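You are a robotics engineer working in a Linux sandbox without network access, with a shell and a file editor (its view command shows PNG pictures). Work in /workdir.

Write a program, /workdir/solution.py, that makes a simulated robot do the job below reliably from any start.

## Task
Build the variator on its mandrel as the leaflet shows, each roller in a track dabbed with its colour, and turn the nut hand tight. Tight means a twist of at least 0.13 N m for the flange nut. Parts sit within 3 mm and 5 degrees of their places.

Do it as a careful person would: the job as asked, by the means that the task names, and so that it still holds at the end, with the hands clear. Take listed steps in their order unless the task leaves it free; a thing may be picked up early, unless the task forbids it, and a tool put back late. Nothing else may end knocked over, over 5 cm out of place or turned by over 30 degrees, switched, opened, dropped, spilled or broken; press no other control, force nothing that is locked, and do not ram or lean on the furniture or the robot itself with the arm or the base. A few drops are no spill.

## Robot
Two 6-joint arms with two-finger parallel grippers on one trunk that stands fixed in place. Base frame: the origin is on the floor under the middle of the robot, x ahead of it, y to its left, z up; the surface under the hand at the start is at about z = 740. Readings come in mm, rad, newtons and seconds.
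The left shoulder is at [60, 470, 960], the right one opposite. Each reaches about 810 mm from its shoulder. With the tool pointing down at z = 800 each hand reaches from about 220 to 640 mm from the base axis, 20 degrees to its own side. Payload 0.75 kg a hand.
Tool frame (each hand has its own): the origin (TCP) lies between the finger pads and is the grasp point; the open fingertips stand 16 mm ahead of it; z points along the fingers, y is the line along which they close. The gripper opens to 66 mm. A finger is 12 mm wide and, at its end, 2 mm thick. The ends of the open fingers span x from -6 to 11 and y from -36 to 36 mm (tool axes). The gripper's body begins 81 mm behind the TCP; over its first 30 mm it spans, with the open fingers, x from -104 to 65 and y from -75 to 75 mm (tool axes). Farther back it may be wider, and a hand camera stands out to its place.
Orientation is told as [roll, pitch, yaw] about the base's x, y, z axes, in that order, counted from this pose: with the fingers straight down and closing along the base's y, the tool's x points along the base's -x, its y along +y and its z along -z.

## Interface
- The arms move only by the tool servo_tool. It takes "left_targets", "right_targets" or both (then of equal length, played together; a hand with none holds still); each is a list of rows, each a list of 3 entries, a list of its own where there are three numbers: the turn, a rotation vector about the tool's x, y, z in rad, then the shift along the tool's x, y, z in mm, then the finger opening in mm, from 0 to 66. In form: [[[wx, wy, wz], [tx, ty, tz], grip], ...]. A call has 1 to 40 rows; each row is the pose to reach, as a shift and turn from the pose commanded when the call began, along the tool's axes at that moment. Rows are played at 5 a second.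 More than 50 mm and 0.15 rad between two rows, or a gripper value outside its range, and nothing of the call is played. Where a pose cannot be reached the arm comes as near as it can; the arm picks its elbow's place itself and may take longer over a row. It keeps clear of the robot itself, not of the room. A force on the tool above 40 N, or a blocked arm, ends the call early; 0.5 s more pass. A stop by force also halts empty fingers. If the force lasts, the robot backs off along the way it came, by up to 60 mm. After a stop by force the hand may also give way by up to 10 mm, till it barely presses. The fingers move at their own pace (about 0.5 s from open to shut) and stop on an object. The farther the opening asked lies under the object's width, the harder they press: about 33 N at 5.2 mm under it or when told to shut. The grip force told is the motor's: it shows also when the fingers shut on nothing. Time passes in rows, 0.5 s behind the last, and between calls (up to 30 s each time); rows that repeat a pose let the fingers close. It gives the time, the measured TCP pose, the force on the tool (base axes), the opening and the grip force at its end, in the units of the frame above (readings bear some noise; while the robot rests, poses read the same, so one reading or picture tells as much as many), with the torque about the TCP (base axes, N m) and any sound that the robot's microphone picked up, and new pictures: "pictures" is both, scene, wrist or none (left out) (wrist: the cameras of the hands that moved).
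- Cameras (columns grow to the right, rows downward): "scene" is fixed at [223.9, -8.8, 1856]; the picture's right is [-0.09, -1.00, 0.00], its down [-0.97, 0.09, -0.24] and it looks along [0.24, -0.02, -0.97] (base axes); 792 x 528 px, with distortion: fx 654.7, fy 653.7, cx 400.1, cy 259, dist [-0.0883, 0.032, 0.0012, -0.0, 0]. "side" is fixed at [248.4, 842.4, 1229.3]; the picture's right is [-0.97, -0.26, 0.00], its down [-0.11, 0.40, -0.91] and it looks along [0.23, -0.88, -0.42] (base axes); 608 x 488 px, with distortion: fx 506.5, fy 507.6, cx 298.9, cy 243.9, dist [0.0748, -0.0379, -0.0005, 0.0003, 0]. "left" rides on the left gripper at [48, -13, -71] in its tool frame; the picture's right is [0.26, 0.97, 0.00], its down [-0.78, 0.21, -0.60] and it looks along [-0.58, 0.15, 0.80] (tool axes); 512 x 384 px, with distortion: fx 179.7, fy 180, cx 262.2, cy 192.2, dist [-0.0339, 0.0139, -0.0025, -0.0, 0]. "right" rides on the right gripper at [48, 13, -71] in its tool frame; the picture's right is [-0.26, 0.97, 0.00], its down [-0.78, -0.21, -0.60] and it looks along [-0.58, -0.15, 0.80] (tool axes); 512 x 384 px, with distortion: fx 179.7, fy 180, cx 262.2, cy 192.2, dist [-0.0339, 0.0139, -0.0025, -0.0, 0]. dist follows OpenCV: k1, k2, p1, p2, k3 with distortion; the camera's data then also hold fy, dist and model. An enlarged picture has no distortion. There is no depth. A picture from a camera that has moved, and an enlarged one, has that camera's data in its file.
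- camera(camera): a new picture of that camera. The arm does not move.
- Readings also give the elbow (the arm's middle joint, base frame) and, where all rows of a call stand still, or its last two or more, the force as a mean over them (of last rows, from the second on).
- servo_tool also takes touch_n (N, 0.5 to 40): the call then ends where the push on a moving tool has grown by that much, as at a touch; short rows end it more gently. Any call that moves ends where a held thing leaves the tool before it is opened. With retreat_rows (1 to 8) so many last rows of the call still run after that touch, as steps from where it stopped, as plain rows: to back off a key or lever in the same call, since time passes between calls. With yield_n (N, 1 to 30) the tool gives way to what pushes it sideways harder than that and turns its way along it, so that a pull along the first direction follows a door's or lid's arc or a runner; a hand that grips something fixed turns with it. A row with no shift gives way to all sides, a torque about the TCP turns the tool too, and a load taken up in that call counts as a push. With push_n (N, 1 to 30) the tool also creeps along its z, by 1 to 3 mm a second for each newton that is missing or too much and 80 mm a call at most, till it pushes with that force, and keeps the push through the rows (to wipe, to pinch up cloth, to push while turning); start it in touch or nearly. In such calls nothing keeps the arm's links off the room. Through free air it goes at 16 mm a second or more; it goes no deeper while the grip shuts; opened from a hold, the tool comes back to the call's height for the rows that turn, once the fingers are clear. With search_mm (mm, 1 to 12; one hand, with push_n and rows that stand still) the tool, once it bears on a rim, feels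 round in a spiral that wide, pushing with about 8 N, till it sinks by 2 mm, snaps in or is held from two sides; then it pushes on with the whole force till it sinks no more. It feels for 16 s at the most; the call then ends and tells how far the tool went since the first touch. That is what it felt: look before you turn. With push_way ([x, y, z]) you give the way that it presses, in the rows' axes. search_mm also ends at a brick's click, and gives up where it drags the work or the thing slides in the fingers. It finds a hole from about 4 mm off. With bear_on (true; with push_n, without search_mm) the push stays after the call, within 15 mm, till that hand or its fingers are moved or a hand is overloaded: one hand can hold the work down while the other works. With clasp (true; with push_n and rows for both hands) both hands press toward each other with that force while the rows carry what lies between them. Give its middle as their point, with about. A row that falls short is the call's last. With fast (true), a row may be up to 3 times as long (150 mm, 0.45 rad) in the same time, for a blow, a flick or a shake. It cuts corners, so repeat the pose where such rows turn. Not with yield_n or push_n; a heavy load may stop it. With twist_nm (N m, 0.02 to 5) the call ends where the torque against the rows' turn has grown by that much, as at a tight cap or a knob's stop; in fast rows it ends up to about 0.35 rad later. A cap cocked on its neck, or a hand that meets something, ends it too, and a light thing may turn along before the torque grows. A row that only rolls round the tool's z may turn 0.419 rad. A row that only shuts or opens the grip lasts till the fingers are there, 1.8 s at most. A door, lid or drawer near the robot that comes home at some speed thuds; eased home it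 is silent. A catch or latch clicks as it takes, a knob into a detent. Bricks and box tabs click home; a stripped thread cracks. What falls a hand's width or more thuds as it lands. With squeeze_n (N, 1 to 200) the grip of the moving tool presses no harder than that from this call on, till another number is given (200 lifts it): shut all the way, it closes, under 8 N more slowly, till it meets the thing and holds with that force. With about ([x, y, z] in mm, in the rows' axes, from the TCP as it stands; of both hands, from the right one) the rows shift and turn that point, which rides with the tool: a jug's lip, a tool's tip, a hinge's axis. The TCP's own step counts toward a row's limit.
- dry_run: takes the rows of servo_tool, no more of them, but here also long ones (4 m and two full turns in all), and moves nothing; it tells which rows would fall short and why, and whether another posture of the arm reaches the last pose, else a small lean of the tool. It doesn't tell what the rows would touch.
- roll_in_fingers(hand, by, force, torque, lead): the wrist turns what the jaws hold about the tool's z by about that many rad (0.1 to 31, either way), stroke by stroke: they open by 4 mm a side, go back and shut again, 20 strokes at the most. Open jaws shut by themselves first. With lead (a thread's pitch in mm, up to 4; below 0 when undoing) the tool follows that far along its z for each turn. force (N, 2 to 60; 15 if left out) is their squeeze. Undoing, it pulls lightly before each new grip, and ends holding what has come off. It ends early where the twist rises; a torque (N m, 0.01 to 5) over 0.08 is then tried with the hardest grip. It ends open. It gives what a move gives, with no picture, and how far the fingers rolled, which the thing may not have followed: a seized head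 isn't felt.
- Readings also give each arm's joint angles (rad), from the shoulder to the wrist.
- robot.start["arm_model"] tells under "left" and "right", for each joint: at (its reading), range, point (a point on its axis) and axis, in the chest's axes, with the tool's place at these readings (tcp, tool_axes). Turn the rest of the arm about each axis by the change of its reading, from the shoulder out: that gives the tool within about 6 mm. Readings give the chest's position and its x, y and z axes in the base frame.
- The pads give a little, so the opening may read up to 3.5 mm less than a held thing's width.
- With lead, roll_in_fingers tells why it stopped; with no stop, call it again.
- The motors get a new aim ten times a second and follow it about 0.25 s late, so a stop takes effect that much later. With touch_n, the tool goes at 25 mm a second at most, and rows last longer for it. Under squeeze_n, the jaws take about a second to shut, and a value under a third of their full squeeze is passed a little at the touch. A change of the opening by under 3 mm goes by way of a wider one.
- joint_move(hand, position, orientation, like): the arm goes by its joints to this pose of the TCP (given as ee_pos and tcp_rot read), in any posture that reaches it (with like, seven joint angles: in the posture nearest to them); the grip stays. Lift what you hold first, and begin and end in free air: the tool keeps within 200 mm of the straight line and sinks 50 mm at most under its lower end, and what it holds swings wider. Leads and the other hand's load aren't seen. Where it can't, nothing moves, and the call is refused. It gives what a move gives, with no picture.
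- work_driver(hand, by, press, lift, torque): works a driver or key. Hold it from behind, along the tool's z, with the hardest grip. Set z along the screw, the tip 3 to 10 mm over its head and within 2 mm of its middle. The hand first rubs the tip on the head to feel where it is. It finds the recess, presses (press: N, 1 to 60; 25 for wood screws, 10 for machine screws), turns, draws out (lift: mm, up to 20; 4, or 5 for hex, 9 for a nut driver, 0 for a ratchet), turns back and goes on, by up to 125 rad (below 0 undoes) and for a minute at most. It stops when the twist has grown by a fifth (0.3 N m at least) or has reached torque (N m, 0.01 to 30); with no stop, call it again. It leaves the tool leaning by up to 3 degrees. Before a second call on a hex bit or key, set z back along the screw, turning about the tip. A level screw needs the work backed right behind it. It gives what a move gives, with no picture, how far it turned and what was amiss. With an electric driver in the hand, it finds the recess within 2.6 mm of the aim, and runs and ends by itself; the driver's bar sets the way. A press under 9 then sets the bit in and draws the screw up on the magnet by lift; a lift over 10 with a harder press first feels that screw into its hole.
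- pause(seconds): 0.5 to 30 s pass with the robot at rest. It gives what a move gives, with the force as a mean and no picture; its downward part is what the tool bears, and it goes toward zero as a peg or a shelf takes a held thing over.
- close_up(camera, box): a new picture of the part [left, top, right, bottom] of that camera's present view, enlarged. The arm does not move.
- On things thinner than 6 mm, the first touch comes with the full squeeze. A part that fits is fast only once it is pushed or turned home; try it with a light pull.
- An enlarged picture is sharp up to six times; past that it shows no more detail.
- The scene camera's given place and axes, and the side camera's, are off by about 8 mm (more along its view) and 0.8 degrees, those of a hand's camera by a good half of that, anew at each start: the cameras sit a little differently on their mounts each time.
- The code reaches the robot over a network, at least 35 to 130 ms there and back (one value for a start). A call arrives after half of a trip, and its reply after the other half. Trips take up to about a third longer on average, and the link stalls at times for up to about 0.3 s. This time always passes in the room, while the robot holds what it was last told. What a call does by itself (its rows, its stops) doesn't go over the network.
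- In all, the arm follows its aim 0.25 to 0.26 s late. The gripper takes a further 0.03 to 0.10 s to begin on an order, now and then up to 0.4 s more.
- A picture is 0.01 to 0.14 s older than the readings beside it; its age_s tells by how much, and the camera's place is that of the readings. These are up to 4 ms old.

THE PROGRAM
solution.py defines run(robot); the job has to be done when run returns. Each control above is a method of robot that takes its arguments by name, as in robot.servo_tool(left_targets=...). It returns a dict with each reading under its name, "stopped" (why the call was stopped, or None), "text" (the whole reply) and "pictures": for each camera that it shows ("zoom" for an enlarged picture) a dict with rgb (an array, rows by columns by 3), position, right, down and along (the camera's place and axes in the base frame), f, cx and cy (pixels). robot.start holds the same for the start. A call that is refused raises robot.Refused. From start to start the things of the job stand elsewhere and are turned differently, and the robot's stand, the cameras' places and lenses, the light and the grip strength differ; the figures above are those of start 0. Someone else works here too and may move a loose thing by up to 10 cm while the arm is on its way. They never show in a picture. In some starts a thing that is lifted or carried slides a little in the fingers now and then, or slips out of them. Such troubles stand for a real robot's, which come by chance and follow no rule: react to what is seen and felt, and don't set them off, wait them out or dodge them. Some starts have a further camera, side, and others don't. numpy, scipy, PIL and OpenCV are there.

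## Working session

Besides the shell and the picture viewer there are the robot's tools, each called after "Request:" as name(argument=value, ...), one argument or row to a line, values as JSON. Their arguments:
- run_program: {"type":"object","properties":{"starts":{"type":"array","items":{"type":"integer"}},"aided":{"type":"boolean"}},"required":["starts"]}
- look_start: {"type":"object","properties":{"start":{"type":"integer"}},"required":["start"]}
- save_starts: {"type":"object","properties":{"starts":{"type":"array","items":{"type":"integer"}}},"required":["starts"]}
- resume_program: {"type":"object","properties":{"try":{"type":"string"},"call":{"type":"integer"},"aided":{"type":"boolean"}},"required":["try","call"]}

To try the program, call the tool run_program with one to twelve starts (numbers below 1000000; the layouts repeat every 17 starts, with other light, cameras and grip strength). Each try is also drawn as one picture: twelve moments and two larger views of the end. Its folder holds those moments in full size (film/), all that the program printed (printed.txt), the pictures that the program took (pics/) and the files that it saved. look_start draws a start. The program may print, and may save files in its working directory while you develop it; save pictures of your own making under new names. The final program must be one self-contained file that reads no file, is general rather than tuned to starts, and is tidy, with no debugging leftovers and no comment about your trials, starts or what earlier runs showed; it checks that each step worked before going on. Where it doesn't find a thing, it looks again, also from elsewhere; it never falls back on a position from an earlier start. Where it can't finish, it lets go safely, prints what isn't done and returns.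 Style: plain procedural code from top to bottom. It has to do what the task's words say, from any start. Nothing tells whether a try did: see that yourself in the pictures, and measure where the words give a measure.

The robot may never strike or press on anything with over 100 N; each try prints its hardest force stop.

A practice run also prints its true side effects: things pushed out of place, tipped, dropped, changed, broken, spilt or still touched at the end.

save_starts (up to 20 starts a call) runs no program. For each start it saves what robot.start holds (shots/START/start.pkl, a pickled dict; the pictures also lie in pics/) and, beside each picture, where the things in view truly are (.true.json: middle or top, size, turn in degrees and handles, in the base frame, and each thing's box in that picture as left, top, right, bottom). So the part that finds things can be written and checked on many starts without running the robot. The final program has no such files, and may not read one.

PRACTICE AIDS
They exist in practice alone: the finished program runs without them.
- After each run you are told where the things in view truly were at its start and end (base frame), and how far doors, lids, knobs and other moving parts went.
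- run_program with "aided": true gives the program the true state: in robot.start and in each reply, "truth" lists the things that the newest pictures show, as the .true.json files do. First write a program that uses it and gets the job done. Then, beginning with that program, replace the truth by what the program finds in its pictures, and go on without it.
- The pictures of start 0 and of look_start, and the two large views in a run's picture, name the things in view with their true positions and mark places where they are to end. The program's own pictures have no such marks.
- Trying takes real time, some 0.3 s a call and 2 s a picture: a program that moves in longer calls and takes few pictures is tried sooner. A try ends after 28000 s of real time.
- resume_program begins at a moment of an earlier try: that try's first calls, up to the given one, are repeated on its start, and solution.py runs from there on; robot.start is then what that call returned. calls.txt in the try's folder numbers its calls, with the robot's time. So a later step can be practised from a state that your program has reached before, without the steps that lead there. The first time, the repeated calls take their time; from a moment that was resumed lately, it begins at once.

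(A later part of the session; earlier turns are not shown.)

```bash
cd /workdir; cat dev/c_fit.py dev/e_parts.py dev/e_world.py
```

```text
# ---------------------------------------------------------------- fitting shapes to pictures

WAYS = rz(np.arange(8) * np.pi / 8)[:, :2, 0].T


def make_view(picture, T):
    soft = cv2.GaussianBlur(picture["rgb"].astype(np.float32), (0, 0), 0.9)
    grain = np.median(np.linalg.norm(soft[::4, 2::4] - soft[::4, :-2:4], axis=2)) * 0.45 + 0.15
    return dict(rgb=(soft * 64).astype(np.uint16), grain=grain, T=T, f=picture["f"], fingers=[],
                c=np.array([picture["cx"], picture["cy"]]), size=np.array(soft.shape[1::-1]))


def project(v, X):
    Y = apply(inv(v["T"]), X)
    return v["c"] + v["f"] * Y[..., :2] / np.maximum(Y[..., 2:], 1.0), Y[..., 2]


def ray(v, u):
    u = np.asarray(u, float)
    return unit(np.concatenate([(u - v["c"]) / v["f"], np.ones(u.shape[:-1] + (1,))], -1)) @ v["T"][:3, :3].T


def on_level(v, u, z):
    d = ray(v, u)
    return v["T"][:3, 3] + d * (z - v["T"][2, 3]) / np.minimum(d[..., 2:], -1e-3)


def in_sight(v, X, others):
    """Which points lie in the picture and are hidden neither by the fingers nor by the other shapes."""
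    u, depth = project(v, X)
    ok = (depth > 10) & (u > 3).all(1) & (u < v["size"] - 4).all(1)
    eye = v["T"][:3, 3]
    for m, T, shrink in v["fingers"] + [(m, T, 0.15) for m, T in others]:
        to_shape = inv(T)
        d, e = X[ok] - eye, apply(T, m["middle"]) - eye
        along = np.clip(d @ e / (d * d).sum(1), 0, 1)
        k = np.flatnonzero(ok)[np.linalg.norm(d * along[:, None] - e, axis=1) < m["radius"] - shrink]
        if len(k):
            ok[k] = ~hidden(m, apply(to_shape, X[k]), apply(to_shape, eye), shrink)
    return ok


def seen_edges(v, m, T, others=()):
    """The edge points of a shape that a view shows, fewer of them where an edge is foreshortened."""
    eye = apply(inv(T), v["T"][:3, 3])
    X, D = edge_points(m, eye)
    length = np.sqrt(np.maximum(1 - (unit(X - eye) * D).sum(1) ** 2, 0))
    ok = np.diff(np.floor(np.cumsum(np.minimum(1.15 * length, 1))), prepend=0) > 0
    ok[ok] = in_sight(v, apply(T, X[ok]), [(m, T)] + list(others))
    if "explained" in v:
        ok[ok] = v["explained"][tuple(project(v, apply(T, X[ok]))[0].round().astype(int).T[::-1])] == 0
    return X[ok], D[ok]


def without_edges_of(v, solids):
    """The view, with the edges of known things ruled out as evidence for another."""
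    explained = np.zeros(v["size"][::-1], np.uint8)
    for n, (m, T) in enumerate(solids):
        X, D = seen_edges(v, m, T, solids[:n] + solids[n + 1:])
        ends = project(v, apply(T, np.stack([X - 0.6 * m["step"] * D, X + 0.6 * m["step"] * D], 1)))[0]
        if len(X):
            cv2.polylines(explained, list(ends.round().astype(np.int32)), False, 1, int(1 + v["f"] / np.linalg.norm(apply(T, X[0]) - v["T"][:3, 3])))
    return dict(v, explained=explained)


def edge_lines(v, X, D):
    """Where edge points fall in the picture, and the normals of their edges there."""
    u, depth = project(v, X)
    t = unit(project(v, X + 0.1 * D)[0] - u)
    return u, np.stack([-t[:, 1], t[:, 0]], 1), depth


def sample(v, u):
    u = u.astype(np.float32)
    return cv2.remap(v["rgb"], u[..., 0], u[..., 1], cv2.INTER_LINEAR, borderMode=cv2.BORDER_REPLICATE) / np.float32(64)


def match_edges(v, u, n, sigma):
    """For each edge point, the likeliest edge of the picture along its normal: its offset and its weight."""
    reach = int(2.5 * sigma + 3)
    s = np.arange(-reach, reach + 1.0)
    at, side = u[:, None] + s[:, None] * n[:, None], n[:, None, ::-1] * [1, -1]
    left, right = sample(v, at + side), sample(v, at - side)
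    across = left + right + sample(v, at)
    g = np.sqrt(((across[:, 2:] - across[:, :-2]) ** 2).sum(2)) / 6
    astray = np.sqrt(((left - right)[:, 1:-1] ** 2).sum(2)) / 2
    s = s[1:-1]
    a, b, c = g[:, :-2], g[:, 1:-1], g[:, 2:]
    peak = (b >= a) & (b > c) & (astray[:, 1:-1] < 0.6 * b)
    offset = s[1:-1] + np.clip(0.5 * (a - c) / np.minimum(a - 2 * b + c, -1e-6), -0.5, 0.5)
    weight = peak * b * b / (b * b + (5 * v["grain"]) ** 2) * np.exp(-0.5 * (offset / sigma) ** 2)
    k = np.arange(len(u)), weight.argmax(1)
    return offset[k], weight[k]


def edge_jacobian(v, X, u, n, depth, pivot):
    """How the edges move along their normals when the shape shifts or turns about the pivot."""
    w = (u - v["c"]) / v["f"]
    g = np.column_stack([n, -(n * w).sum(1)]) * (v["f"] / depth)[:, None] @ v["T"][:3, :3].T
    return np.hstack([g, np.cross(X - pivot, g)])


def nudge(T, d, pivot):
    R = turn(d[3:])
    return pose(pivot + d[:3] + R @ (T[:3, 3] - pivot), R @ T[:3, :3])


def spread(xy, z, tilt, yaw):
    """The weights of a belief about a pose, from its spreads in mm and degrees."""
    return np.diag(1 / np.r_[xy, xy, z, np.radians([tilt, tilt, yaw])] ** 2)


def fit(views, m, T, belief, others=(), sigmas=(4, 2.5, 1.6, 1.1, 1.0), expected=None):
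    """Moves a shape till its edges lie on those of the pictures.

    Gives the pose, the share of its edges that were found (less if these all run one way), how many were in sight,
    and the weights of the result."""
    expected = T if expected is None else expected
    score, count, H = 0.0, 0, np.zeros((6, 6))
    for k, sigma in enumerate(sigmas):
        if k % 2 == 0:
            seen = [seen_edges(v, m, T, others) for v in views]
        count = sum(len(X) for X, _ in seen)
        if count < 8:
            return T, 0.0, count, H
        for _ in range(2):
            pivot = apply(T, m["middle"])
            H, b, score = np.zeros((6, 6)), np.zeros(6), 0.0
            for v, (X, D) in zip(views, seen):
                if len(X):
                    X = apply(T, X)
                    u, n, depth = edge_lines(v, X, D @ T[:3, :3].T)
                    offset, weight = match_edges(v, u, n, sigma)
                    J = edge_jacobian(v, X, u, n, depth, pivot)
                    ways = (n @ WAYS) ** 2
                    score += (weight.sum() + len(X) * ((weight @ ways + 2 * weight.mean()) / (ways.sum(0) + 2)).min()) / count / 2
                    weight = weight * min(1, 60 / len(X)) / (0.25 * sigma ** 2 + (0.06 * v["f"] / depth) ** 2)
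                    H += J.T * weight @ J
                    b += J.T * weight @ offset
            back = np.r_[apply(expected, m["middle"]) - pivot, cv2.Rodrigues(expected[:3, :3] @ T[:3, :3].T)[0][:, 0]]
            T = nudge(T, np.linalg.solve(H + belief, b + belief @ back), pivot)
    return T, score, count, H


def edge_maps(v, shrink):
    """How strongly the picture, made smaller, shows an edge near each pixel, for each of eight directions."""
    if ("maps", shrink) not in v:
        small = cv2.resize(v["rgb"], None, fx=1 / shrink, fy=1 / shrink, interpolation=cv2.INTER_AREA) / np.float32(64)
        gx, gy = cv2.Sobel(small, -1, 1, 0, scale=0.125), cv2.Sobel(small, -1, 0, 1, scale=0.125)
        xx, yy, xy = (gx * gx).sum(2), (gy * gy).sum(2), (gx * gy).sum(2)
        power = xx + yy + 1e-6
        floor = (5 * v["grain"] * np.sqrt(shrink)) ** 2
        strength = power / (power + floor + 0.35 * cv2.dilate(power, np.ones((5, 5))))
        maps = []
        for a in np.arange(8) * np.pi / 4:
            agree = np.maximum(((xx - yy) * np.float32(np.cos(a)) + 2 * xy * np.float32(np.sin(a))) / power, 0)
            near = cv2.GaussianBlur(strength * agree ** 2, (0, 0), 0.7)
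            maps.append(near - 0.6 * cv2.blur(near, (9, 9)))
        v["maps", shrink] = np.array(maps)
    return v["maps", shrink]


def search(v, m, guesses, reach, others=(), shrink=2, most=120):
    """Slides each guessed pose up to reach mm across the picture; gives (score, pose), best first."""
    found = []
    maps = edge_maps(v, shrink)
    for T in guesses:
        X, D = seen_edges(v, m, T, others)
        if len(X) < 8:
            continue
        k = np.linspace(0, len(X) - 1, min(most, len(X))).astype(int)
        u, n, depth = edge_lines(v, apply(T, X[k]), D[k] @ T[:3, :3].T)
        r = int(min(reach * v["f"] / np.median(depth) / shrink, 90)) + 1
        if ("padded", shrink, r) not in v:
            v["padded", shrink, r] = np.pad(maps, ((0, 0), (r + 1, r + 1), (r + 1, r + 1)))
        padded = v["padded", shrink, r]
        total = np.zeros((2 * r + 1, 2 * r + 1), np.float32)
        way = np.round(np.arctan2(n[:, 1], n[:, 0]) * 8 / np.pi).astype(int) % 8
        for w, (x, y) in zip(way, np.round((u + 0.5) / shrink - 0.5).astype(int) + 1):
            total += padded[w, y:y + 2 * r + 1, x:x + 2 * r + 1]
        y, x = np.unravel_index(total.argmax(), total.shape)
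        middle = apply(T, m["middle"])
        to = project(v, middle)[0] + np.array([x - r, y - r]) * shrink
        found.append((total[y, x] / len(k), shifted(T, slide(v, middle, to))))
    return sorted(found, key=lambda f: -f[0])


def slide(v, X, u):
    """The shift that brings a point to a pixel: level where the view is steep enough, else across the view."""
    d, eye = ray(v, u), v["T"][:3, 3]
    return (on_level(v, u, X[2]) if d[2] < -0.35 else eye + d * np.linalg.norm(X - eye)) - X


# ---------------------------------------------------------------- the parts, in mm, each standing on its origin

THIRD = 2 * np.pi / 3
TRACKS = np.pi / 6 + np.arange(6) * np.pi / 3
DAB = np.array([45.96, 0.0, 25.15])


def mandrel_shape():
    base = block(-75, 75, -65, 65, 2.9, 14.9)
    cone = [(0, r, 49, 62.9 - 0.214 * r) for r in (15, 22, 30, 40, 50)]
    return shape(tubes=[(0, 59.16, 47.86, 50.29), (0, 48, 26, 48), (0, 7, 52, 123.9), (0, 5.6, 122, 136.6)] + cone, blocks=[base],
                 lines=base[BLOCK_EDGES], circles=[(59.16, 50.29), (59.16, 47.86), (7, 60.7), (4.8, 137.5)],
                 sides=[(7, 62, 122), (5.87, 126, 136)], step=2)


def pulley_shape():
    blocks = [block(42.6, 52.9, -1.9, 1.9, 15, 45.3, k * THIRD) for k in range(3)]
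    lines = [e for b in blocks for e in b[BLOCK_EDGES[[4, 5, 6, 7, 8, 11]]]]
    a = np.arange(12) * np.pi / 6
    dab = DAB + 4.68 * np.stack([0.736 * np.cos(a), np.sin(a), 0.677 * np.cos(a)], 1)
    for yaw in TRACKS:
        walls = [block(18.2, 49, 7.7 * s, 9.9 * s, 8, 22.2, yaw) for s in (-1, 1)]
        stop = block(16.2, 20.4, -7.5, 7.5, 8, 22.2, yaw)
        ramp = block(34.2, 51.9, -7.5, 7.5, 8, 14.0, yaw)
        ramp[[5, 6], 2] = 30.3
        blocks += walls + [stop, ramp]
        lines += outline(dab @ rz(yaw).T) + list(stop[BLOCK_EDGES[[5]]]) + list(ramp[BLOCK_EDGES[[4, 5, 6]]])
        lines += [e for b in walls for e in b[BLOCK_EDGES[[4, 6]]]]
    return shape(tubes=[(52.1, 55.4, 12, 36.26), (40, 59, 11, 13.7), (12.35, 16.45, 0, 33.3), (16, 40, 6, 13.7)], blocks=blocks, lines=lines,
                 circles=[(52.1, 36.26), (55.4, 36.26), (59, 11), (59, 13.7), (55.4, 13.7), (12.35, 33.3), (16.45, 33.3)],
                 sides=[(55.4, 14, 36), (16.45, 22, 33)], step=2)


def plate_shape():
    gap = np.arcsin(6.66 / 50)
    a = np.linspace(gap, THIRD - gap, 7)
    outer = 50 * np.stack([np.cos(a), np.sin(a)], 1)
    inner = np.vstack([[36, 6.66], 0.72 * outer[1:-1], rz(THIRD)[:2, :2] @ [36, -6.66]])
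    blocks, lines, circles = [], [], [(14.92, 18), (14.92, 10.24), (8.08, 18)]
    for k in range(3):
        R = rz(k * THIRD).T
        blocks += [np.array([(*u, z) for z in (0, 2.5) for u in (inner[i], outer[i], outer[i + 1], inner[i + 1])]) @ R for i in range(6)]
        for z in (0.1, 2.5):
            lines += outline(np.array([(49.55, 6.66, z), (38.87, 6.66, z), (38.87, -6.66, z), (49.55, -6.66, z)]) @ R, False)
            circles.append((50, z, 0, 0, k * THIRD + gap, (k + 1) * THIRD - gap))
    return shape(tubes=[(7.3, 14.92, 7.7, 18), (28, 38.87, 0, 2.5), (20, 29, 2, 5), (14, 22, 4, 7.5), (12, 17, 7, 9.5)],
                 blocks=blocks, lines=lines, circles=circles, sides=[(14.92, 10.5, 17.5)], step=1.5)


def ring_shape(bore, radius, height):
    return shape(tubes=[(bore, radius, 0, height)], circles=[(r, z) for r in (bore, radius) for z in (0, height)], step=1.2)


def boss_shape():
    return shape(tubes=[(7.35, 12, 0.9, 45.1), (8.2, 11.2, 0, 46)], sides=[(12, 1, 45)], step=1.2,
                 circles=[(r, 23 + s * z) for s in (-1, 1) for r, z in ((12.04, 22.1), (7.35, 22.1), (11.2, 23), (8.2, 23))])


def gear_shape():
    tooth = np.array([(19.05, -1.9), (21, -0.9), (21, 0.9), (19.05, 1.9)])
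    lines = [e for k in range(22) for e in outline(np.insert(tooth, 2, 6.45, 1) @ rz(k * np.pi / 11).T, False)]
    return shape(tubes=[(7.4, 20, 0.5, 6.4), (8.2, 18.6, 0, 7)], lines=lines, circles=[(7.4, 6.2), (8.2, 7), (7.4, 0.8)], step=1.5)


def nut_shape():
    corners = [9.815 * rz(np.pi / 6 + k * np.pi / 3)[:, 0] for k in range(6)]
    low, high = np.add(corners, 2.6 * UP), np.add(corners, 12.3 * UP)
    return shape(tubes=[(6.4, 11.5, 0, 2), (6.4, 7.8, 12, 12.9)], blocks=[block(6.4, 8.5, -4.9, 4.9, 2, 12.3, k * np.pi / 3) for k in range(6)],
                 circles=[(11.5, 0), (11.5, 2), (6.4, 12.9), (6.4, 0)], lines=outline(high) + list(zip(low, high)))


def roller_shape():
    return shape(tubes=[(3.41, 9, -6.3, 6.3), (3.41, 8.3, -7, 7)], sides=[(9, -6, 6)],
                 circles=[(r, s * z) for s in (-1, 1) for r, z in ((8.3, 7), (6.42, 7), (3.41, 7))])


def slider_shape():
    blocks, lines = [], []
    for back, half, z0, z1 in ((-4.43, 6, 0, 7.45), (-6.4, 9, 7.45, 15)):
        rim = np.array([(back, -half), (6.5, -half), (6.5, -2.65), (-2.1, -2.65), (-2.1, 2.65), (6.5, 2.65), (6.5, half), (back, half)])
        low, high = np.insert(rim, 2, z0, 1), np.insert(rim, 2, z1, 1)
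        lines += list(zip(low, high)) + (outline(high) + outline(low[[5, 6, 7, 0, 1, 2]], False) if z0 else outline(low))
        blocks += [block(back, -2.1, -half, half, z0, z1), block(back, 6.5, 2.65, half, z0, z1), block(back, 6.5, -half, -2.65, z0, z1)]
    return shape(blocks=blocks, lines=lines)


def finger_corners(width, length):
    return [np.array([(x, side * (width / 2 + y), 15.19 - s) for s in (0, length) for x, y in (
        (-1.26 - 0.369 * s, 0.105 * s - 0.09), (8.74 + 0.192 * s, 0.105 * s - 0.09),
        (8.74 + 0.192 * s, 1.65 + 0.456 * s), (-1.26 - 0.369 * s, 1.65 + 0.456 * s))]) for side in (-1, 1)]


def fingers_shape(width):
    lines = [e for b in finger_corners(width, 38) for e in b[BLOCK_EDGES[[0, 1, 2, 3, 8, 9, 10]]]]
    return shape(blocks=finger_corners(width, 85), lines=lines, step=1.5)


def board_shape(pegs):
    top = block(-140, 140, -110, 110, 0, 9)
    return shape(tubes=[(0, r, 9, z, x, y) for x, y, r, z in pegs], blocks=[top], lines=top[BLOCK_EDGES[4:8]], step=4)


def leaflet_shape():
    solid = block(0, 190, -209, 209, 0, 290)
    solid[[4, 7], 0] = 150
    return shape(blocks=[solid], step=3, lines=outline([(14, -210, 22), (0, -210, 2), (0, 210, 2), (14, 210, 22)], False))


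def robot_shape():
    return shape(blocks=[block(-150, 195, -650, 650, 780, 845)], tubes=[(0, 90, 840, 1010, 60, y) for y in (-470, 470)])


# ---------------------------------------------------------------- how each kind of part lies, is held and is seated

def grips(width, point, inset, tilts, axes=np.eye(3), corner=True, cost=0.0):
    """Grips that close along the y of the axes, on a point that lies inset mm from the edges of the fingertips."""
    out = []
    for tilt in np.radians(tilts):
        pad = np.array([3.74 + corner * (5 - inset) * np.clip(tilt / 0.26, -1, 1), 0, 15.19 - inset])
        R = axes @ tool_axes(0, tilt)
        out.append(dict(G=pose(point - R @ pad, R), width=width, pad=pad, cost=cost))
    return out


def kind(name, m, seat, mouth, drop, holds, rests=((np.eye(3), [0]),), spins=24, flips=False, tips=(), leans=0):
    """seat, mouth: its heights on the mandrel when home and where it starts to enter; drop: from how far it finds its seat by itself;
    rests: the turns on which it can lie, each with the yaws that look different; tips: how far off level it may be let go;
    leans: how far off level it may lie."""
    same = pose(R=rz(np.arange(spins) * 2 * np.pi / spins))
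    if flips:
        same = np.concatenate([same, same @ pose(2 * m["middle"], np.diag([1, -1, -1]))])
    return dict(name=name, shape=m, seat=seat, mouth=mouth, drop=drop, grips=[dict(g, G=S @ g["G"]) for g in holds for S in same],
                rests=rests, same=same, round=spins == 24, tips=np.radians(tips), leans=np.radians(leans))


def hub_grips(width, height, inset):
    return [g for yaw in np.radians(np.arange(0, 120, 15)) for g in grips(width, [0, 0, height], inset, TILTS, rz(yaw))]


def thin_grips(radius, height):
    return grips(2 * radius, [0, 0, height / 2], 3, TILTS) + grips(2 * radius, [0, 0, height - 0.4], 1.1, TILTS, cost=3)


TILTS = (-30, -15, 0, 15, 23, 30, 37, 44, 51, 58)
LEVEL, QUARTER = np.eye(3), np.pi / 2
ALONG_Y = np.array([[-1.0, 0, 0], [0, 0, 1], [0, 1, 0]])
SHIM = kind("copper shim", ring_shape(7.95, 16.5, 2), 60.7, 137.5, 10, thin_grips(16.5, 2))
BOSS = kind("boss", boss_shape(), 62.7, 137.5, 6, grips(24, [0, 0, 32], 4.5, TILTS + (-60, -52, -45, 90)),
            [(LEVEL, [0]), (ALONG_Y, range(0, 180, 10))], flips=True, tips=[8])
RING = kind("red ring", ring_shape(12.63, 16.5, 3.5), 62.7, 108.7, 9, thin_grips(16.5, 3.5))
PULLEY = kind("sliding pulley face", pulley_shape(), 66.2, 108.7, 6, hub_grips(32.9, 28.8, 3.5), [(LEVEL, range(0, 120, 8))], spins=3, leans=15)
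ROLLER = kind("roller", roller_shape(), 89.2, 96.5, 5.5,
              grips(14, [0, 0, 0], -1, [0], ALONG_Y, False) + grips(18, [0, 0, 0], 3, (-45, 45), cost=3),
              [(ALONG_Y, range(0, 180, 15)), (LEVEL, [0])], flips=True)
PLATE = kind("ramp plate", plate_shape(), 101, 129.8, 16, hub_grips(29.84, 15.2, 3), [(LEVEL, range(0, 120, 8))], spins=3, leans=8)
SLIDER = kind("nylon slider", slider_shape(), 96.1, 111.5, 3.2,
              [g for yaw, width, cost in ((0, 18, 0), (2, 18, 0), (1, 12.9, 1), (3, 12.9, 1))
               for height, tilts in ((11.4, range(-150, 151, 15)), (8.7, range(120, 241, 15)))
               for g in grips(width, [0, 0, height], 3, tilts, rz(yaw * QUARTER), False, cost)],
              [(R, range(0, 360, 15)) for R in (LEVEL, ry(np.pi), ry(QUARTER), ry(-QUARTER), ALONG_Y, ALONG_Y @ rz(np.pi))], spins=1, tips=[12])
GEAR = kind("starter gear", gear_shape(), 119, 137.5, 6, grips(41.7, [0, 0, 4.8], 3, TILTS), [(LEVEL, (0, 4, 8, 12))], spins=22)
WASHER = kind("washer", ring_shape(6.8, 12.5, 2.5), 126, 137.5, 6, thin_grips(12.5, 2.5))
NUT = kind("flange nut", nut_shape(), 136.9, 140, 2.5,
           grips(17, [0, 0, 8.3], 3.5, TILTS + (-45,), rz(QUARTER))
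           + grips(23, [0, 0, 1.1], 3, (-165, -150, -135, 135, 150, 165), corner=False, cost=2)
           + grips(19.4, [0, 0, 8.3], 3.5, (-105, -90, -75, -60, 60, 75, 90, 105), corner=False, cost=2),
           [(LEVEL, range(0, 60, 10)), (ry(np.radians(107)), range(0, 360, 15)), (ry(np.pi), range(0, 60, 10))], spins=6, tips=[20, 35])
KINDS = [SHIM, BOSS, RING, PULLEY, ROLLER, PLATE, SLIDER, GEAR, WASHER, NUT]
RIM_GRIPS = [g for a in np.radians(np.arange(0, 360, 15)) for side in (-QUARTER, QUARTER)
             for g in grips(3.3, rz(a) @ [53.75, 0, 33.6], 2.5, TILTS, rz(a + side))]

SPANNER_GRIPS = [g for a in np.radians(np.arange(0, 360, 10)) for g in grips(17, [0, 0, 9.4], 3.5, TILTS, rz(a))]

# Where the boards keep their parts, in the boards' frames.
STANDS = dict(left=[(SHIM, pose([-100, 70, 17])), (RING, pose([-100, -70, 17.2]))],
              right=[(GEAR, pose([45.2, -68, 15])), (WASHER, pose([106, -68, 16.5]))]
              + [(ROLLER, pose([x, y, 18], ALONG_Y)) for x in (-104.6, -59.6) for y in (70.1, 22.1, -25.9)])
# The boards' pegs and pockets: x, y, radius and the height of the top.
PEGS = dict(left=[(-100, 70, 11, 17), (-100, -70, 14, 17), (-100, 0, 5.7, 21), (-30, 75.5, 5, 15), (30, -25, 11, 23)],
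            right=[(45.2, -68, 12, 15), (106, -68, 9, 16), (42, 42, 6, 29), (-105, -76, 14, 14), (-60, -76, 14, 14), (-15, -76, 14, 14)]
            + [(x, y, 11, 12) for x in (-104.6, -59.6) for y in (70.1, 22.1, -25.9)])

# A thing whose place is not known has no pose T.
MANDREL = dict(shape=mandrel_shape(), T=None)
LEAFLET = dict(shape=leaflet_shape(), T=None)
BOARDS = {h: dict(shape=board_shape(PEGS[h]), T=None) for h in HANDS}
PARTS = [dict(kind=k, shape=k["shape"], T=None, colour=None, seated=False, last=None, goal=None)
         for k, count in zip(KINDS, (1, 1, 1, 1, 6, 1, 3, 1, 1, 1)) for _ in range(count)]
THINGS = [dict(shape=robot_shape(), T=np.eye(4)), MANDREL, LEAFLET, *BOARDS.values(), *PARTS]


def is_any(thing, *things):
    return any(thing is t for t in things)


def parts_of(k):
    return [p for p in PARTS if p["kind"] is k]


def middle_of(thing):
    return apply(thing["T"], thing["shape"]["middle"])


def others(*but):
    """The shapes and poses of all known things but these."""
    return [(t["shape"], t["T"]) for t in THINGS if t["T"] is not None and not is_any(t, *but)]


def gaps(X, solids, most=25.0, floor=True):
    """How far each point lies from the solids and the table, up to most."""
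    d = np.minimum(X[:, 2] - TABLE, most) if floor else np.full(len(X), float(most))
    for m, T in solids:
        Y = (X - T[:3, 3]) @ T[:3, :3]
        near = np.flatnonzero((np.abs(Y - m["middle"]) < m["half"] + most).all(1))
        if len(near):
            d[near] = np.minimum(d[near], distance(m, Y[near]))
    return d


def ground(X):
    """The height of the table or board under each point."""
    z = np.full(len(X), TABLE)
    for board in BOARDS.values():
        if board["T"] is not None:
            z[(np.abs(apply(inv(board["T"]), X)[:, :2]) < [140, 110]).all(1)] = TABLE + 9
    return z


def resting(m, R, X):
    """The pose of a shape, turned by R, that lies on the ground with its middle over X."""
    points = (m["hull"] - m["middle"]) @ R.T + [X[0], X[1], 0]
    return pose([X[0], X[1], (ground(points) - points[:, 2]).max()] - R @ m["middle"], R)
```

```bash
cd /workdir; cat dev/d_arm.py dev/f_calib.py dev/g_move.py
```

```text
# ---------------------------------------------------------------- moving the arms

# q: the joints as read; lead: how far their aims lie ahead of them; way: how each last turned.
ARM = {h: dict(way=np.zeros(6), lead=np.zeros(6), grip=66.0, held=None) for h in HANDS}
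JOINT_STEP = np.array([0.1, 0.09, 0.11, 0.14, 0.14, 0.2])
STILL = np.array([1e-4, 1e-4, 2e-4, 4e-4, 4e-4, 2e-3])


class Setback(Exception):
    """A step did not go as planned."""


def take_in(reply):
    for h in HANDS:
        if h + "_ee_pos" in reply:
            R = Rotation.from_euler("xyz", reply[h + "_tcp_rot"]).as_matrix() @ DOWN
            ARM[h].update(q=inverse(h, pose(reply[h + "_ee_pos"], R)), width=reply[h + "_width"], force=np.array(reply[h + "_ft_force"]))
    return reply


def lag(q, way):
    """How far the joints' aims have to lead them, against weight and friction, when they turn the given ways."""
    load = (0.9 * UPPER * np.sin(q[1] + CRANK) + 0.5 * FORE * np.sin(q[1] + q[2])) / 400 - 0.9
    return (np.array([0, -22 - 18 * load, -11.5 - 12 * load, 0, 0, 0]) + way * np.array([4, 13.8 + 9 * load, 7, 2.7, 1.8, 4.3])) / 1000


def steps_between(h, q0, q1, stride, pace=1.0):
    T0, T1 = forward(h, np.array([q0, q1]))
    swing = np.arccos(np.clip((np.trace(T0[:3, :3].T @ T1[:3, :3]) - 1) / 2, -1, 1))
    return int(np.ceil(max(1e-6, np.linalg.norm(T1[:3, 3] - T0[:3, 3]) / stride, swing / 0.14 / pace, (np.abs(q1 - q0) / JOINT_STEP).max() / pace)))


def play(h, aims, **options):
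    """Sends joint aims as rows of the servo; steps that are too long are split."""
    arm = ARM[h]
    origin = last = arm["q"] + arm["lead"]
    rows, todo = [], list(aims)
    while todo:
        if steps_between(h, last, todo[0], 48) > 1:
            todo.insert(0, (last + todo[0]) / 2)
        else:
            last = todo.pop(0)
            rows.append(last)
    for k in range(0, len(rows), 40):
        steps = inv(forward(h, origin)) @ forward(h, np.array(rows[k:k + 40]))
        targets = [[rotvec(D[:3, :3]).tolist(), D[:3, 3].tolist(), float(arm["grip"])] for D in steps]
        reply = take_in(W["robot"].servo_tool(**{h + "_targets": targets}, **options))
        origin = rows[k:k + 40][-1]
        if reply["stopped"]:
            arm["way"], arm["lead"] = np.zeros(6), lag(arm["q"], 0)
            return reply
    arm["lead"] = np.clip(origin - arm["q"], lag(arm["q"], -1), lag(arm["q"], 1))
    return reply


def follow(h, path, stride=35, pace=0.9, **options):
    """Leads the joints through a path of readings."""
    arm = ARM[h]
    aims, last, lead, moving = [], arm["q"], arm["lead"], False
    for q in path:
        moving = np.abs(q - last) > STILL
        arm["way"] = np.where(moving, np.sign(q - last), arm["way"])
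        n = steps_between(h, last, q, stride, pace)
        for k in range(1, n + 1):
            at = last + (q - last) * moving * k / n
            lead = np.where(moving, lag(at, arm["way"]), lead)
            aims.append(at + lead)
        last = at
    before = arm["q"]
    reply = play(h, aims + aims[-1:], **options)
    if not reply["stopped"]:
        driven = moving & ((len(path) > 1) | ((arm["q"] - before) * arm["way"] > 4 * STILL))
        arm["lead"] = np.where(driven, lag(arm["q"], arm["way"]), arm["lead"])
    return reply


def stay(h, rows, **options):
    return play(h, [ARM[h]["q"] + ARM[h]["lead"]] * rows, **options)


def set_fingers(h, opening):
    ARM[h]["grip"] = float(np.clip(opening, 0, 66))
    return stay(h, 3)


# ---------------------------------------------------------------- where the arms and their cameras truly are

# For each arm: shift and turn of its shoulder, offsets of its six joints, shift and turn of its camera.
ERROR_SPREAD = np.array([4] * 3 + [0.008] * 3 + [0.003, 0.006, 0.006] + [0.04] * 3 + [5] * 3 + [0.008] * 3)
CAL = {h: dict(error=np.zeros(18), belief=np.diag(ERROR_SPREAD ** -2), expected=np.zeros(18), mounts=[]) for h in HANDS}
SIGHTINGS = []


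def shoulder_error(h, error):
    return nudge(np.eye(4), error[:6], SHOULDER[h])


def tool_pose(h, q, error=None):
    error = CAL[h]["error"] if error is None else error
    return shoulder_error(h, error) @ forward(h, q + error[6:12])


def joints_for(h, T):
    error = CAL[h]["error"]
    return inverse(h, inv(shoulder_error(h, error)) @ T) - error[6:12]


def mount(h, error=None):
    error = CAL[h]["error"] if error is None else error
    return CAL[h]["mount"] @ pose(error[12:15], turn(error[15:]))


def camera_pose(picture):
    u, _, vt = np.linalg.svd(np.stack([picture["right"], picture["down"], picture["along"]], 1))
    return pose(picture["position"], u @ vt)


def place_view(v):
    """Puts a hand camera's view where the present knowledge of the arm says that it was taken."""
    v["q"] = inverse(v["hand"], v["told"] @ inv(CAL[v["hand"]]["mount"]))
    v["tool"] = tool_pose(v["hand"], v["q"])
    v["T"] = v["tool"] @ mount(v["hand"])
    v["fingers"] = [(fingers_shape(v["width"]), v["tool"], -0.8)]
    return v


def note_mount(h, reply):
    """Learns where the robot takes the camera to sit on the hand."""
    CAL[h]["mounts"].append(inv(forward(h, ARM[h]["q"])) @ camera_pose(reply["pictures"][h]))
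    T = np.mean(CAL[h]["mounts"], 0)
    u, _, vt = np.linalg.svd(T[:3, :3])
    CAL[h]["mount"] = pose(T[:3, 3], u @ vt)


def hand_view(h, picture):
    """A view from a hand's camera. Its pose is told more finely than the tool's, so the joints are reckoned from it."""
    return place_view(dict(make_view(picture, None), hand=h, told=camera_pose(picture), width=ARM[h]["width"]))


def fit_mount(h, views):
    """Finds how the camera sits on the hand from the outlines of the fingers, each view at another opening."""
    cal = CAL[h]
    prior, origin = np.diag(ERROR_SPREAD[12:] ** -2), cal["mount"][:3, 3]
    for v in views:
        v.update(T=cal["mount"], fingers=[], own=fingers_shape(v["width"]))
    tries = [[search(v, v["own"], [pose(depth * cal["mount"][:3, 2])], 12)[0] for v in views] for depth in range(-16, 17, 4)]
    T = pose(np.median([T[:3, 3] for _, T in max(tries, key=lambda found: sum(f[0] for f in found))], 0))
    for sigma in (9, 7, 5, 4, 3, 2, 2, 1.5, 1.2, 1, 1):
        H, b, score = np.zeros((6, 6)), np.zeros(6), 0.0
        for v in views:
            X, D = seen_edges(v, v["own"], T)
            X = apply(T, X)
            u, n, depth = edge_lines(v, X, D @ T[:3, :3].T)
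            offset, weight = match_edges(v, u, n, sigma)
            J = edge_jacobian(v, X, u, n, depth, origin)
            H, b = H + J.T * weight @ J / (8 * sigma ** 2), b + J.T * weight @ offset / (8 * sigma ** 2)
            score += weight.mean() / len(views)
        T = nudge(T, np.linalg.solve(H + prior, b - prior @ np.r_[apply(T, origin) - origin, rotvec(T[:3, :3])]), origin)
    if score > 0.55:
        D = inv(cal["mount"]) @ inv(T) @ cal["mount"]
        axes = np.kron(np.eye(2), cal["mount"][:3, :3])
        cal["error"][12:] = cal["expected"][12:] = np.r_[D[:3, 3], rotvec(D[:3, :3])]
        cal["belief"][12:, 12:] = prior + axes.T @ softened(H, 0.2, 0.002) @ axes
    return bool(score > 0.55)


def softened(H, mm, rad):
    """The weights of a measurement once a least error is allowed for."""
    return H @ np.linalg.inv(np.eye(6) + np.diag([mm ** 2] * 3 + [rad ** 2] * 3) @ H)


def note_sighting(thing, v, T, H):
    SIGHTINGS.append(dict(thing=thing, hand=v["hand"], told=v["told"], seen=inv(v["T"]) @ T, H=softened(H, 0.2, 0.002), rounds=0))


def mismatch(T, goal, point):
    """Shift of a point of a thing, and turn, from one pose to another."""
    return np.concatenate([(goal - T)[..., :3, :] @ np.append(point, 1), rotvec(goal[..., :3, :3] @ np.swapaxes(T[..., :3, :3], -1, -2))], -1)


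def calibrate():
    """Finds the arms' errors and the poses of the things that stand level, so that all sightings of these agree."""
    marks = list({id(s["thing"]): s["thing"] for s in SIGHTINGS}.values())
    for _ in range(3):
        size = 36 + 6 * len(marks)
        H, b = np.zeros((size, size)), np.zeros(size)
        for i, h in enumerate(HANDS):
            cal, arm = CAL[h], np.arange(18) + 18 * i
            H[np.ix_(arm, arm)] += cal["belief"]
            b[arm] += cal["belief"] @ (cal["expected"] - cal["error"])
            for j, thing in enumerate(marks):
                mine = [s for s in SIGHTINGS if s["hand"] == h and s["thing"] is thing]
                if not mine:
                    continue
                q, seen = inverse(h, np.array([s["told"] for s in mine]) @ inv(cal["mount"])), np.array([s["seen"] for s in mine])
                r = np.array([mismatch(thing["T"], tool_pose(h, q, e) @ mount(h, e) @ seen, thing["shape"]["middle"])
                              for e in cal["error"] + 1e-5 * np.eye(19, 18, -1)])
                k = np.ix_(*[np.r_[arm, np.arange(6) + 36 + 6 * j]] * 2)
                for n, s in enumerate(mine):
                    J = np.hstack([(r[1:, n] - r[0, n]).T / 1e-5, -np.eye(6)])
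                    s["misfit"] = r[0, n] @ s["H"] @ r[0, n]
                    weighted = J.T @ s["H"] / (1 + s["misfit"] / 30 * (s["rounds"] > 0))
                    s["rounds"] += 1
                    H[k] += weighted @ J
                    b[k[1][0]] -= weighted @ r[0, n]
        for j, thing in enumerate(marks):
            k, T = np.arange(6) + 36 + 6 * j, thing["T"]
            belief = spread(100, 0.1, 0.02, 100)
            H[np.ix_(k, k)] += belief
            b[k] += belief @ np.r_[0, 0, TABLE - T[2, 3], np.cross(T[:3, 2], UP)]
        step = np.linalg.solve(H, b)
        for i, h in enumerate(HANDS):
            CAL[h]["error"] += step[18 * i:18 * i + 18]
        for j, thing in enumerate(marks):
            thing["T"] = nudge(thing["T"], step[36 + 6 * j:42 + 6 * j], apply(thing["T"], thing["shape"]["middle"]))


# ---------------------------------------------------------------- keeping clear of things on the way

MAIN, LEAST_STEP = [0, 1, 2, 4], np.array([0, 5, 5, 0, 5, 0]) / 1000
PARKED = {h: pose([330, y, 1020], DOWN) for h, y in zip(HANDS, (400, -400))}
BODY = np.array([(x, y, -81, 4) for x in (-22, -11, 0, 11, 22) for y in np.linspace(-76, 76, 13)]
                + [(x, y, -108, 5) for x in (-22, 22) for y in (-76, -50, 50, 76)]
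                + [(x, y, z, 5) for x, z in ((45, -83), (54, -77), (62, -70), (69, -82), (55, -93), (34, -90)) for y in (-24, -8, 8, 24)]
                + [(x, y, z, 5) for x, z in ((-99, -102), (-108, -122), (-77, -110), (-55, -119), (-38, -125)) for y in (-22, -7, 7, 22)]
                + [(0, 0, z, 45) for z in (-135, -165, -200)], float)


def hand_points(opening):
    """Points on the hand, each with the gap that it needs."""
    s = np.array([0, 2, 4, 7, 10, 14, 19, 25, 32, 40, 50, 62, 75, 88])[:, None, None, None]
    across, outer, side = np.linspace(0, 1, 5)[:, None, None], np.array([0, 1])[:, None], np.array([-1, 1])
    wide = np.minimum(s, 72)
    x = -1.26 - 0.369 * wide + across * (10 + 0.561 * wide)
    y = side * (opening / 2 - 0.09 + 0.105 * s + outer * np.minimum(1.74 + 0.351 * s, 22))
    return np.vstack([np.stack(np.broadcast_arrays(x, y, 15.19 - s, 0.2 + 0.035 * s), -1).reshape(-1, 4), BODY])


def part_points(part):
    """Points on a part, in its own frame."""
    return np.vstack([part["shape"]["hull"], part["shape"]["X"][::4]])


def clearance(poses, points, solids, floor=True):
    """The least gap to spare between points that ride on any of the poses and the things around."""
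    poses = np.reshape(poses, (-1, 4, 4))
    X = points[:, :3] @ np.swapaxes(poses[:, :3, :3], 1, 2) + poses[:, None, :3, 3]
    needed = points[:, 3] if points.shape[1] > 3 else np.zeros(len(points))
    return (gaps(X.reshape(-1, 3), solids, 14 + needed.max(), floor).reshape(X.shape[:2]) - needed).min()


def strain(h, T):
    """How awkward tool poses are for an arm; infinite where it does not reach them."""
    q0, q1, q2, q3, q4, q5 = np.moveaxis(joints_for(h, T), -1, 0)
    bend = q2 - CRANK
    ok = (bend > 0.47) & (bend < 2.5) & (np.abs(q0) < 1.9) & (q1 < 1.215) & (np.abs(q3) < 1.9) & (q4 > 0.3) & (q4 < 2.05) & (np.abs(q5) < 2.85)
    cost = 6 * (1 + T[..., 2, 2]) + 6 * np.maximum(0.85 - bend, 0) + 20 * np.maximum(0.6 - bend, 0)
    cost += 60 * np.maximum(q1 - 1.16, 0) + 3 * np.maximum(0.6 - q4, 0) + 0.4 * q3 ** 2 + 0.1 * q5 ** 2
    return np.where(ok, cost, np.inf)


def within_reach(h, T):
    """The pose, drawn in toward the shoulder as far as it has to be."""
    wrist = T[:3, 3] - HAND * T[:3, 2] - SHOULDER[h]
    beyond = np.hypot(*wrist[:2]) - np.sqrt(592 ** 2 - wrist[2] ** 2)
    return shifted(T, -max(beyond, 0) * unit(wrist * [1, 1, 0]))


def plumb(h, T, rise):
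    """The joints along the way straight up from a pose."""
    return [joints_for(h, within_reach(h, shifted(T, z * UP))) for z in np.linspace(0, rise, int(abs(rise) / 18) + 2)]


def here(h):
    return tool_pose(h, ARM[h]["q"])


def go_on(reply):
    if reply["stopped"]:
        raise Setback(reply["stopped"])
    if any(arm["held"] and arm["width"] < arm["held"]["width"] - 2 for arm in ARM.values()):
        raise Setback("a part slipped in the fingers")
    return reply


def go(h, path, **options):
    return go_on(follow(h, path, **options))


def is_parked(h):
    return np.linalg.norm(here(h)[:3, 3] - PARKED[h][:3, 3]) < 60


def travel(h, T, **options):
    """Moves one hand to a pose, once the other is out of the way."""
    for other in HANDS:
        if other != h and not is_parked(other):
            carry(other, PARKED[other])
    return carry(h, T, **options)


def carry(h, T, **options):
    """Up, across and down, no higher than the things between require."""
    start, part = here(h), ARM[h]["held"]
    points, solids = hand_points(ARM[h]["width"]), others(part)
    if part:
        points = np.vstack([points, np.insert(apply(part["in_hand"], part_points(part)), 3, 0, 1)])
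    for z in np.arange(max(start[2, 3], T[2, 3]), 1200, 15):
        rise, fall = plumb(h, start, z - start[2, 3]), plumb(h, T, z - T[2, 3])[::-1]
        across = np.linspace(rise[-1], fall[0], 2 * steps_between(h, rise[-1], fall[0], 30) + 1)
        poses = tool_pose(h, across)
        ends = min(clearance(poses[[0, -1]], points, solids), 12)
        if z > 1020 or (ends > 4 and clearance(poses, points, solids) > ends - 2):
            break
    path = rise[1:] * int(z > start[2, 3] + 2) + fall[:1] + fall[1:] * int(z > T[2, 3] + 2)
    return go(h, path, stride=28 if part else 40, **options)


def settle(h, T, point):
    """Brings a point of the tool down to where it is at the pose T; gives what is missing.

    The joints stick, and more so when they turn back, so each keeps its way through the last two steps."""
    arm, goal = ARM[h], joints_for(h, T)
    step = goal - joints_for(h, shifted(T, 5 * UP))
    way = np.where(np.abs(step) > 0.002, np.sign(step), np.where(arm["way"] < 0, -1, 1))
    step[MAIN] = (way * np.maximum(np.abs(step), LEAST_STEP))[MAIN]
    aside = np.array([0.003 * way[0], 0, 0, 0, 0, 0])
    path = plumb(h, shifted(T, 20 * UP), max(here(h)[2, 3] - T[2, 3] - 20, 0))[-2:0:-1]
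    go(h, [q - 2 * aside for q in path] + [goal - 4 * step - 2 * aside, goal - 2 * step - aside], stride=12)
    weight, aimed = 1 / np.array([0.2, 0.2, 0.3, 0.01, 0.01, 0.01]), arm["q"]
    for target in (tool_pose(h, goal - step * [0, 1, 1, 1, 1, 1]), T):
        miss = mismatch(target, tool_pose(h, aimed + 1e-4 * np.eye(7, 6, -1)), point)
        if miss[0, 2] > 14:
            break
        J, change = ((miss[1:] - miss[0]).T / 1e-4)[:, MAIN], np.zeros(6)
        bounds = np.where(way[MAIN] > 0, 0, -np.inf), np.where(way[MAIN] < 0, 0, np.inf)
        change[MAIN] = lsq_linear(J * weight[:, None], -miss[0] * weight, bounds, method="bvls").x
        go_on(play(h, [arm["q"] + arm["lead"] + change] * 2, touch_n=25))
        aimed = (aimed + change + arm["q"]) / 2
    return mismatch(here(h), T, point)[:3]


# ---------------------------------------------------------------- taking pictures

def zoom(h, box):
    picture = W["robot"].close_up(camera=h, box=[int(b) for b in box])["pictures"]["zoom"]
    return dict(hand_view(h, picture), n=picture["n"])  #D
    return hand_view(h, picture)


def look(h, X, radius):
    """An enlarged picture of what lies within the radius of a point."""
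    lens = W["lens", h]
    u, depth = project(dict(lens, T=here(h) @ mount(h)), np.array(X, float))
    off = (u - lens["c"]) / lens["f"]
    u = lens["c"] + lens["f"] * off * (1 - 0.025 * min(off @ off, 4))
    half = np.clip(lens["f"] * radius / max(depth, radius) * np.sqrt(1 + off @ off), 32, 186) * np.array([4 / 3, 1])
    u = np.clip(u, half + 1, lens["size"] - half - 1)
    return zoom(h, np.r_[u - half, u + half])


def viewpoint(h, X, distance, lowest, earlier=(), spare=20):
    """A pose from which a hand's camera has a good view of a point, unlike the earlier ones: (cost, pose)."""
    facing = np.arctan2(*(X - SHOULDER[h])[1::-1])
    yaw, tilt, far = (a.ravel() for a in np.meshgrid(facing + np.radians(np.arange(-90, 91, 15)), np.radians([-15, 0, 15, 30, 42]), [1, 1.25, 1.6, 2, 2.6]))
    R = tool_axes(yaw, tilt)
    eye = CAL[h]["mount"][:3, 3]
    sight = R @ unit(np.array([-0.17, -0.006 * eye[1], 1.0]))
    poses = pose(X - sight * (far * distance)[:, None] - R @ eye, R)
    cost = 0.5 * strain(h, poses) + 5 * np.log(far) + 3 * (1 + sight[:, 2]) + np.where(poses[:, 2, 3] < lowest, np.inf, 0)
    for T in earlier:
        cost += 5 * np.exp(-(np.linalg.norm(poses[:, :3, :3] - T[:3, :3], axis=(1, 2)) / 0.9) ** 2)
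    points, solids = hand_points(66), others()
    if LEAFLET["T"] is None:
        cost[poses[:, 0, 3] > 560] = np.inf
    ring = X + 14 * np.array([(1, 0, 0), (0, 1, 0), (-1, 0, 0), (0, -1, 0)])
    around = [(m, T) for m, T in solids if np.linalg.norm(apply(T, m["middle"]) - X) > 30]
    best = np.inf, None
    for k in np.argsort(cost):
        if cost[k] >= best[0]:
            break
        if clearance(poses[k], points + [0, 0, 0, spare], solids) > 0:
            blocked = sum(hidden(m, apply(inv(T), ring), apply(inv(T) @ poses[k], eye)) for m, T in around if m["radius"] > 20) > 0
            best = min(best, (cost[k] + 4 * np.mean(blocked), poses[k]), key=lambda b: b[0])
    return best


def go_to_see(X, distance, earlier, lowest=830):
    """Brings the hand that can do it best to a new viewpoint, which joins the earlier ones; gives that hand."""
    rated = {h: viewpoint(h, X, distance, lowest, earlier, 60 if ARM[h]["held"] else 20) for h in HANDS}
    h = min(HANDS, key=lambda h: rated[h][0] + 1.5 * is_parked(h) + 3 * bool(ARM[h]["held"]))
    if rated[h][1] is None:
        raise Setback("no hand can get a view of the place")
    earlier.append(rated[h][1])
    travel(h, earlier[-1])
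    if ARM[h]["width"] < 55 and not ARM[h]["held"]:
        set_fingers(h, 66)
    return h
```

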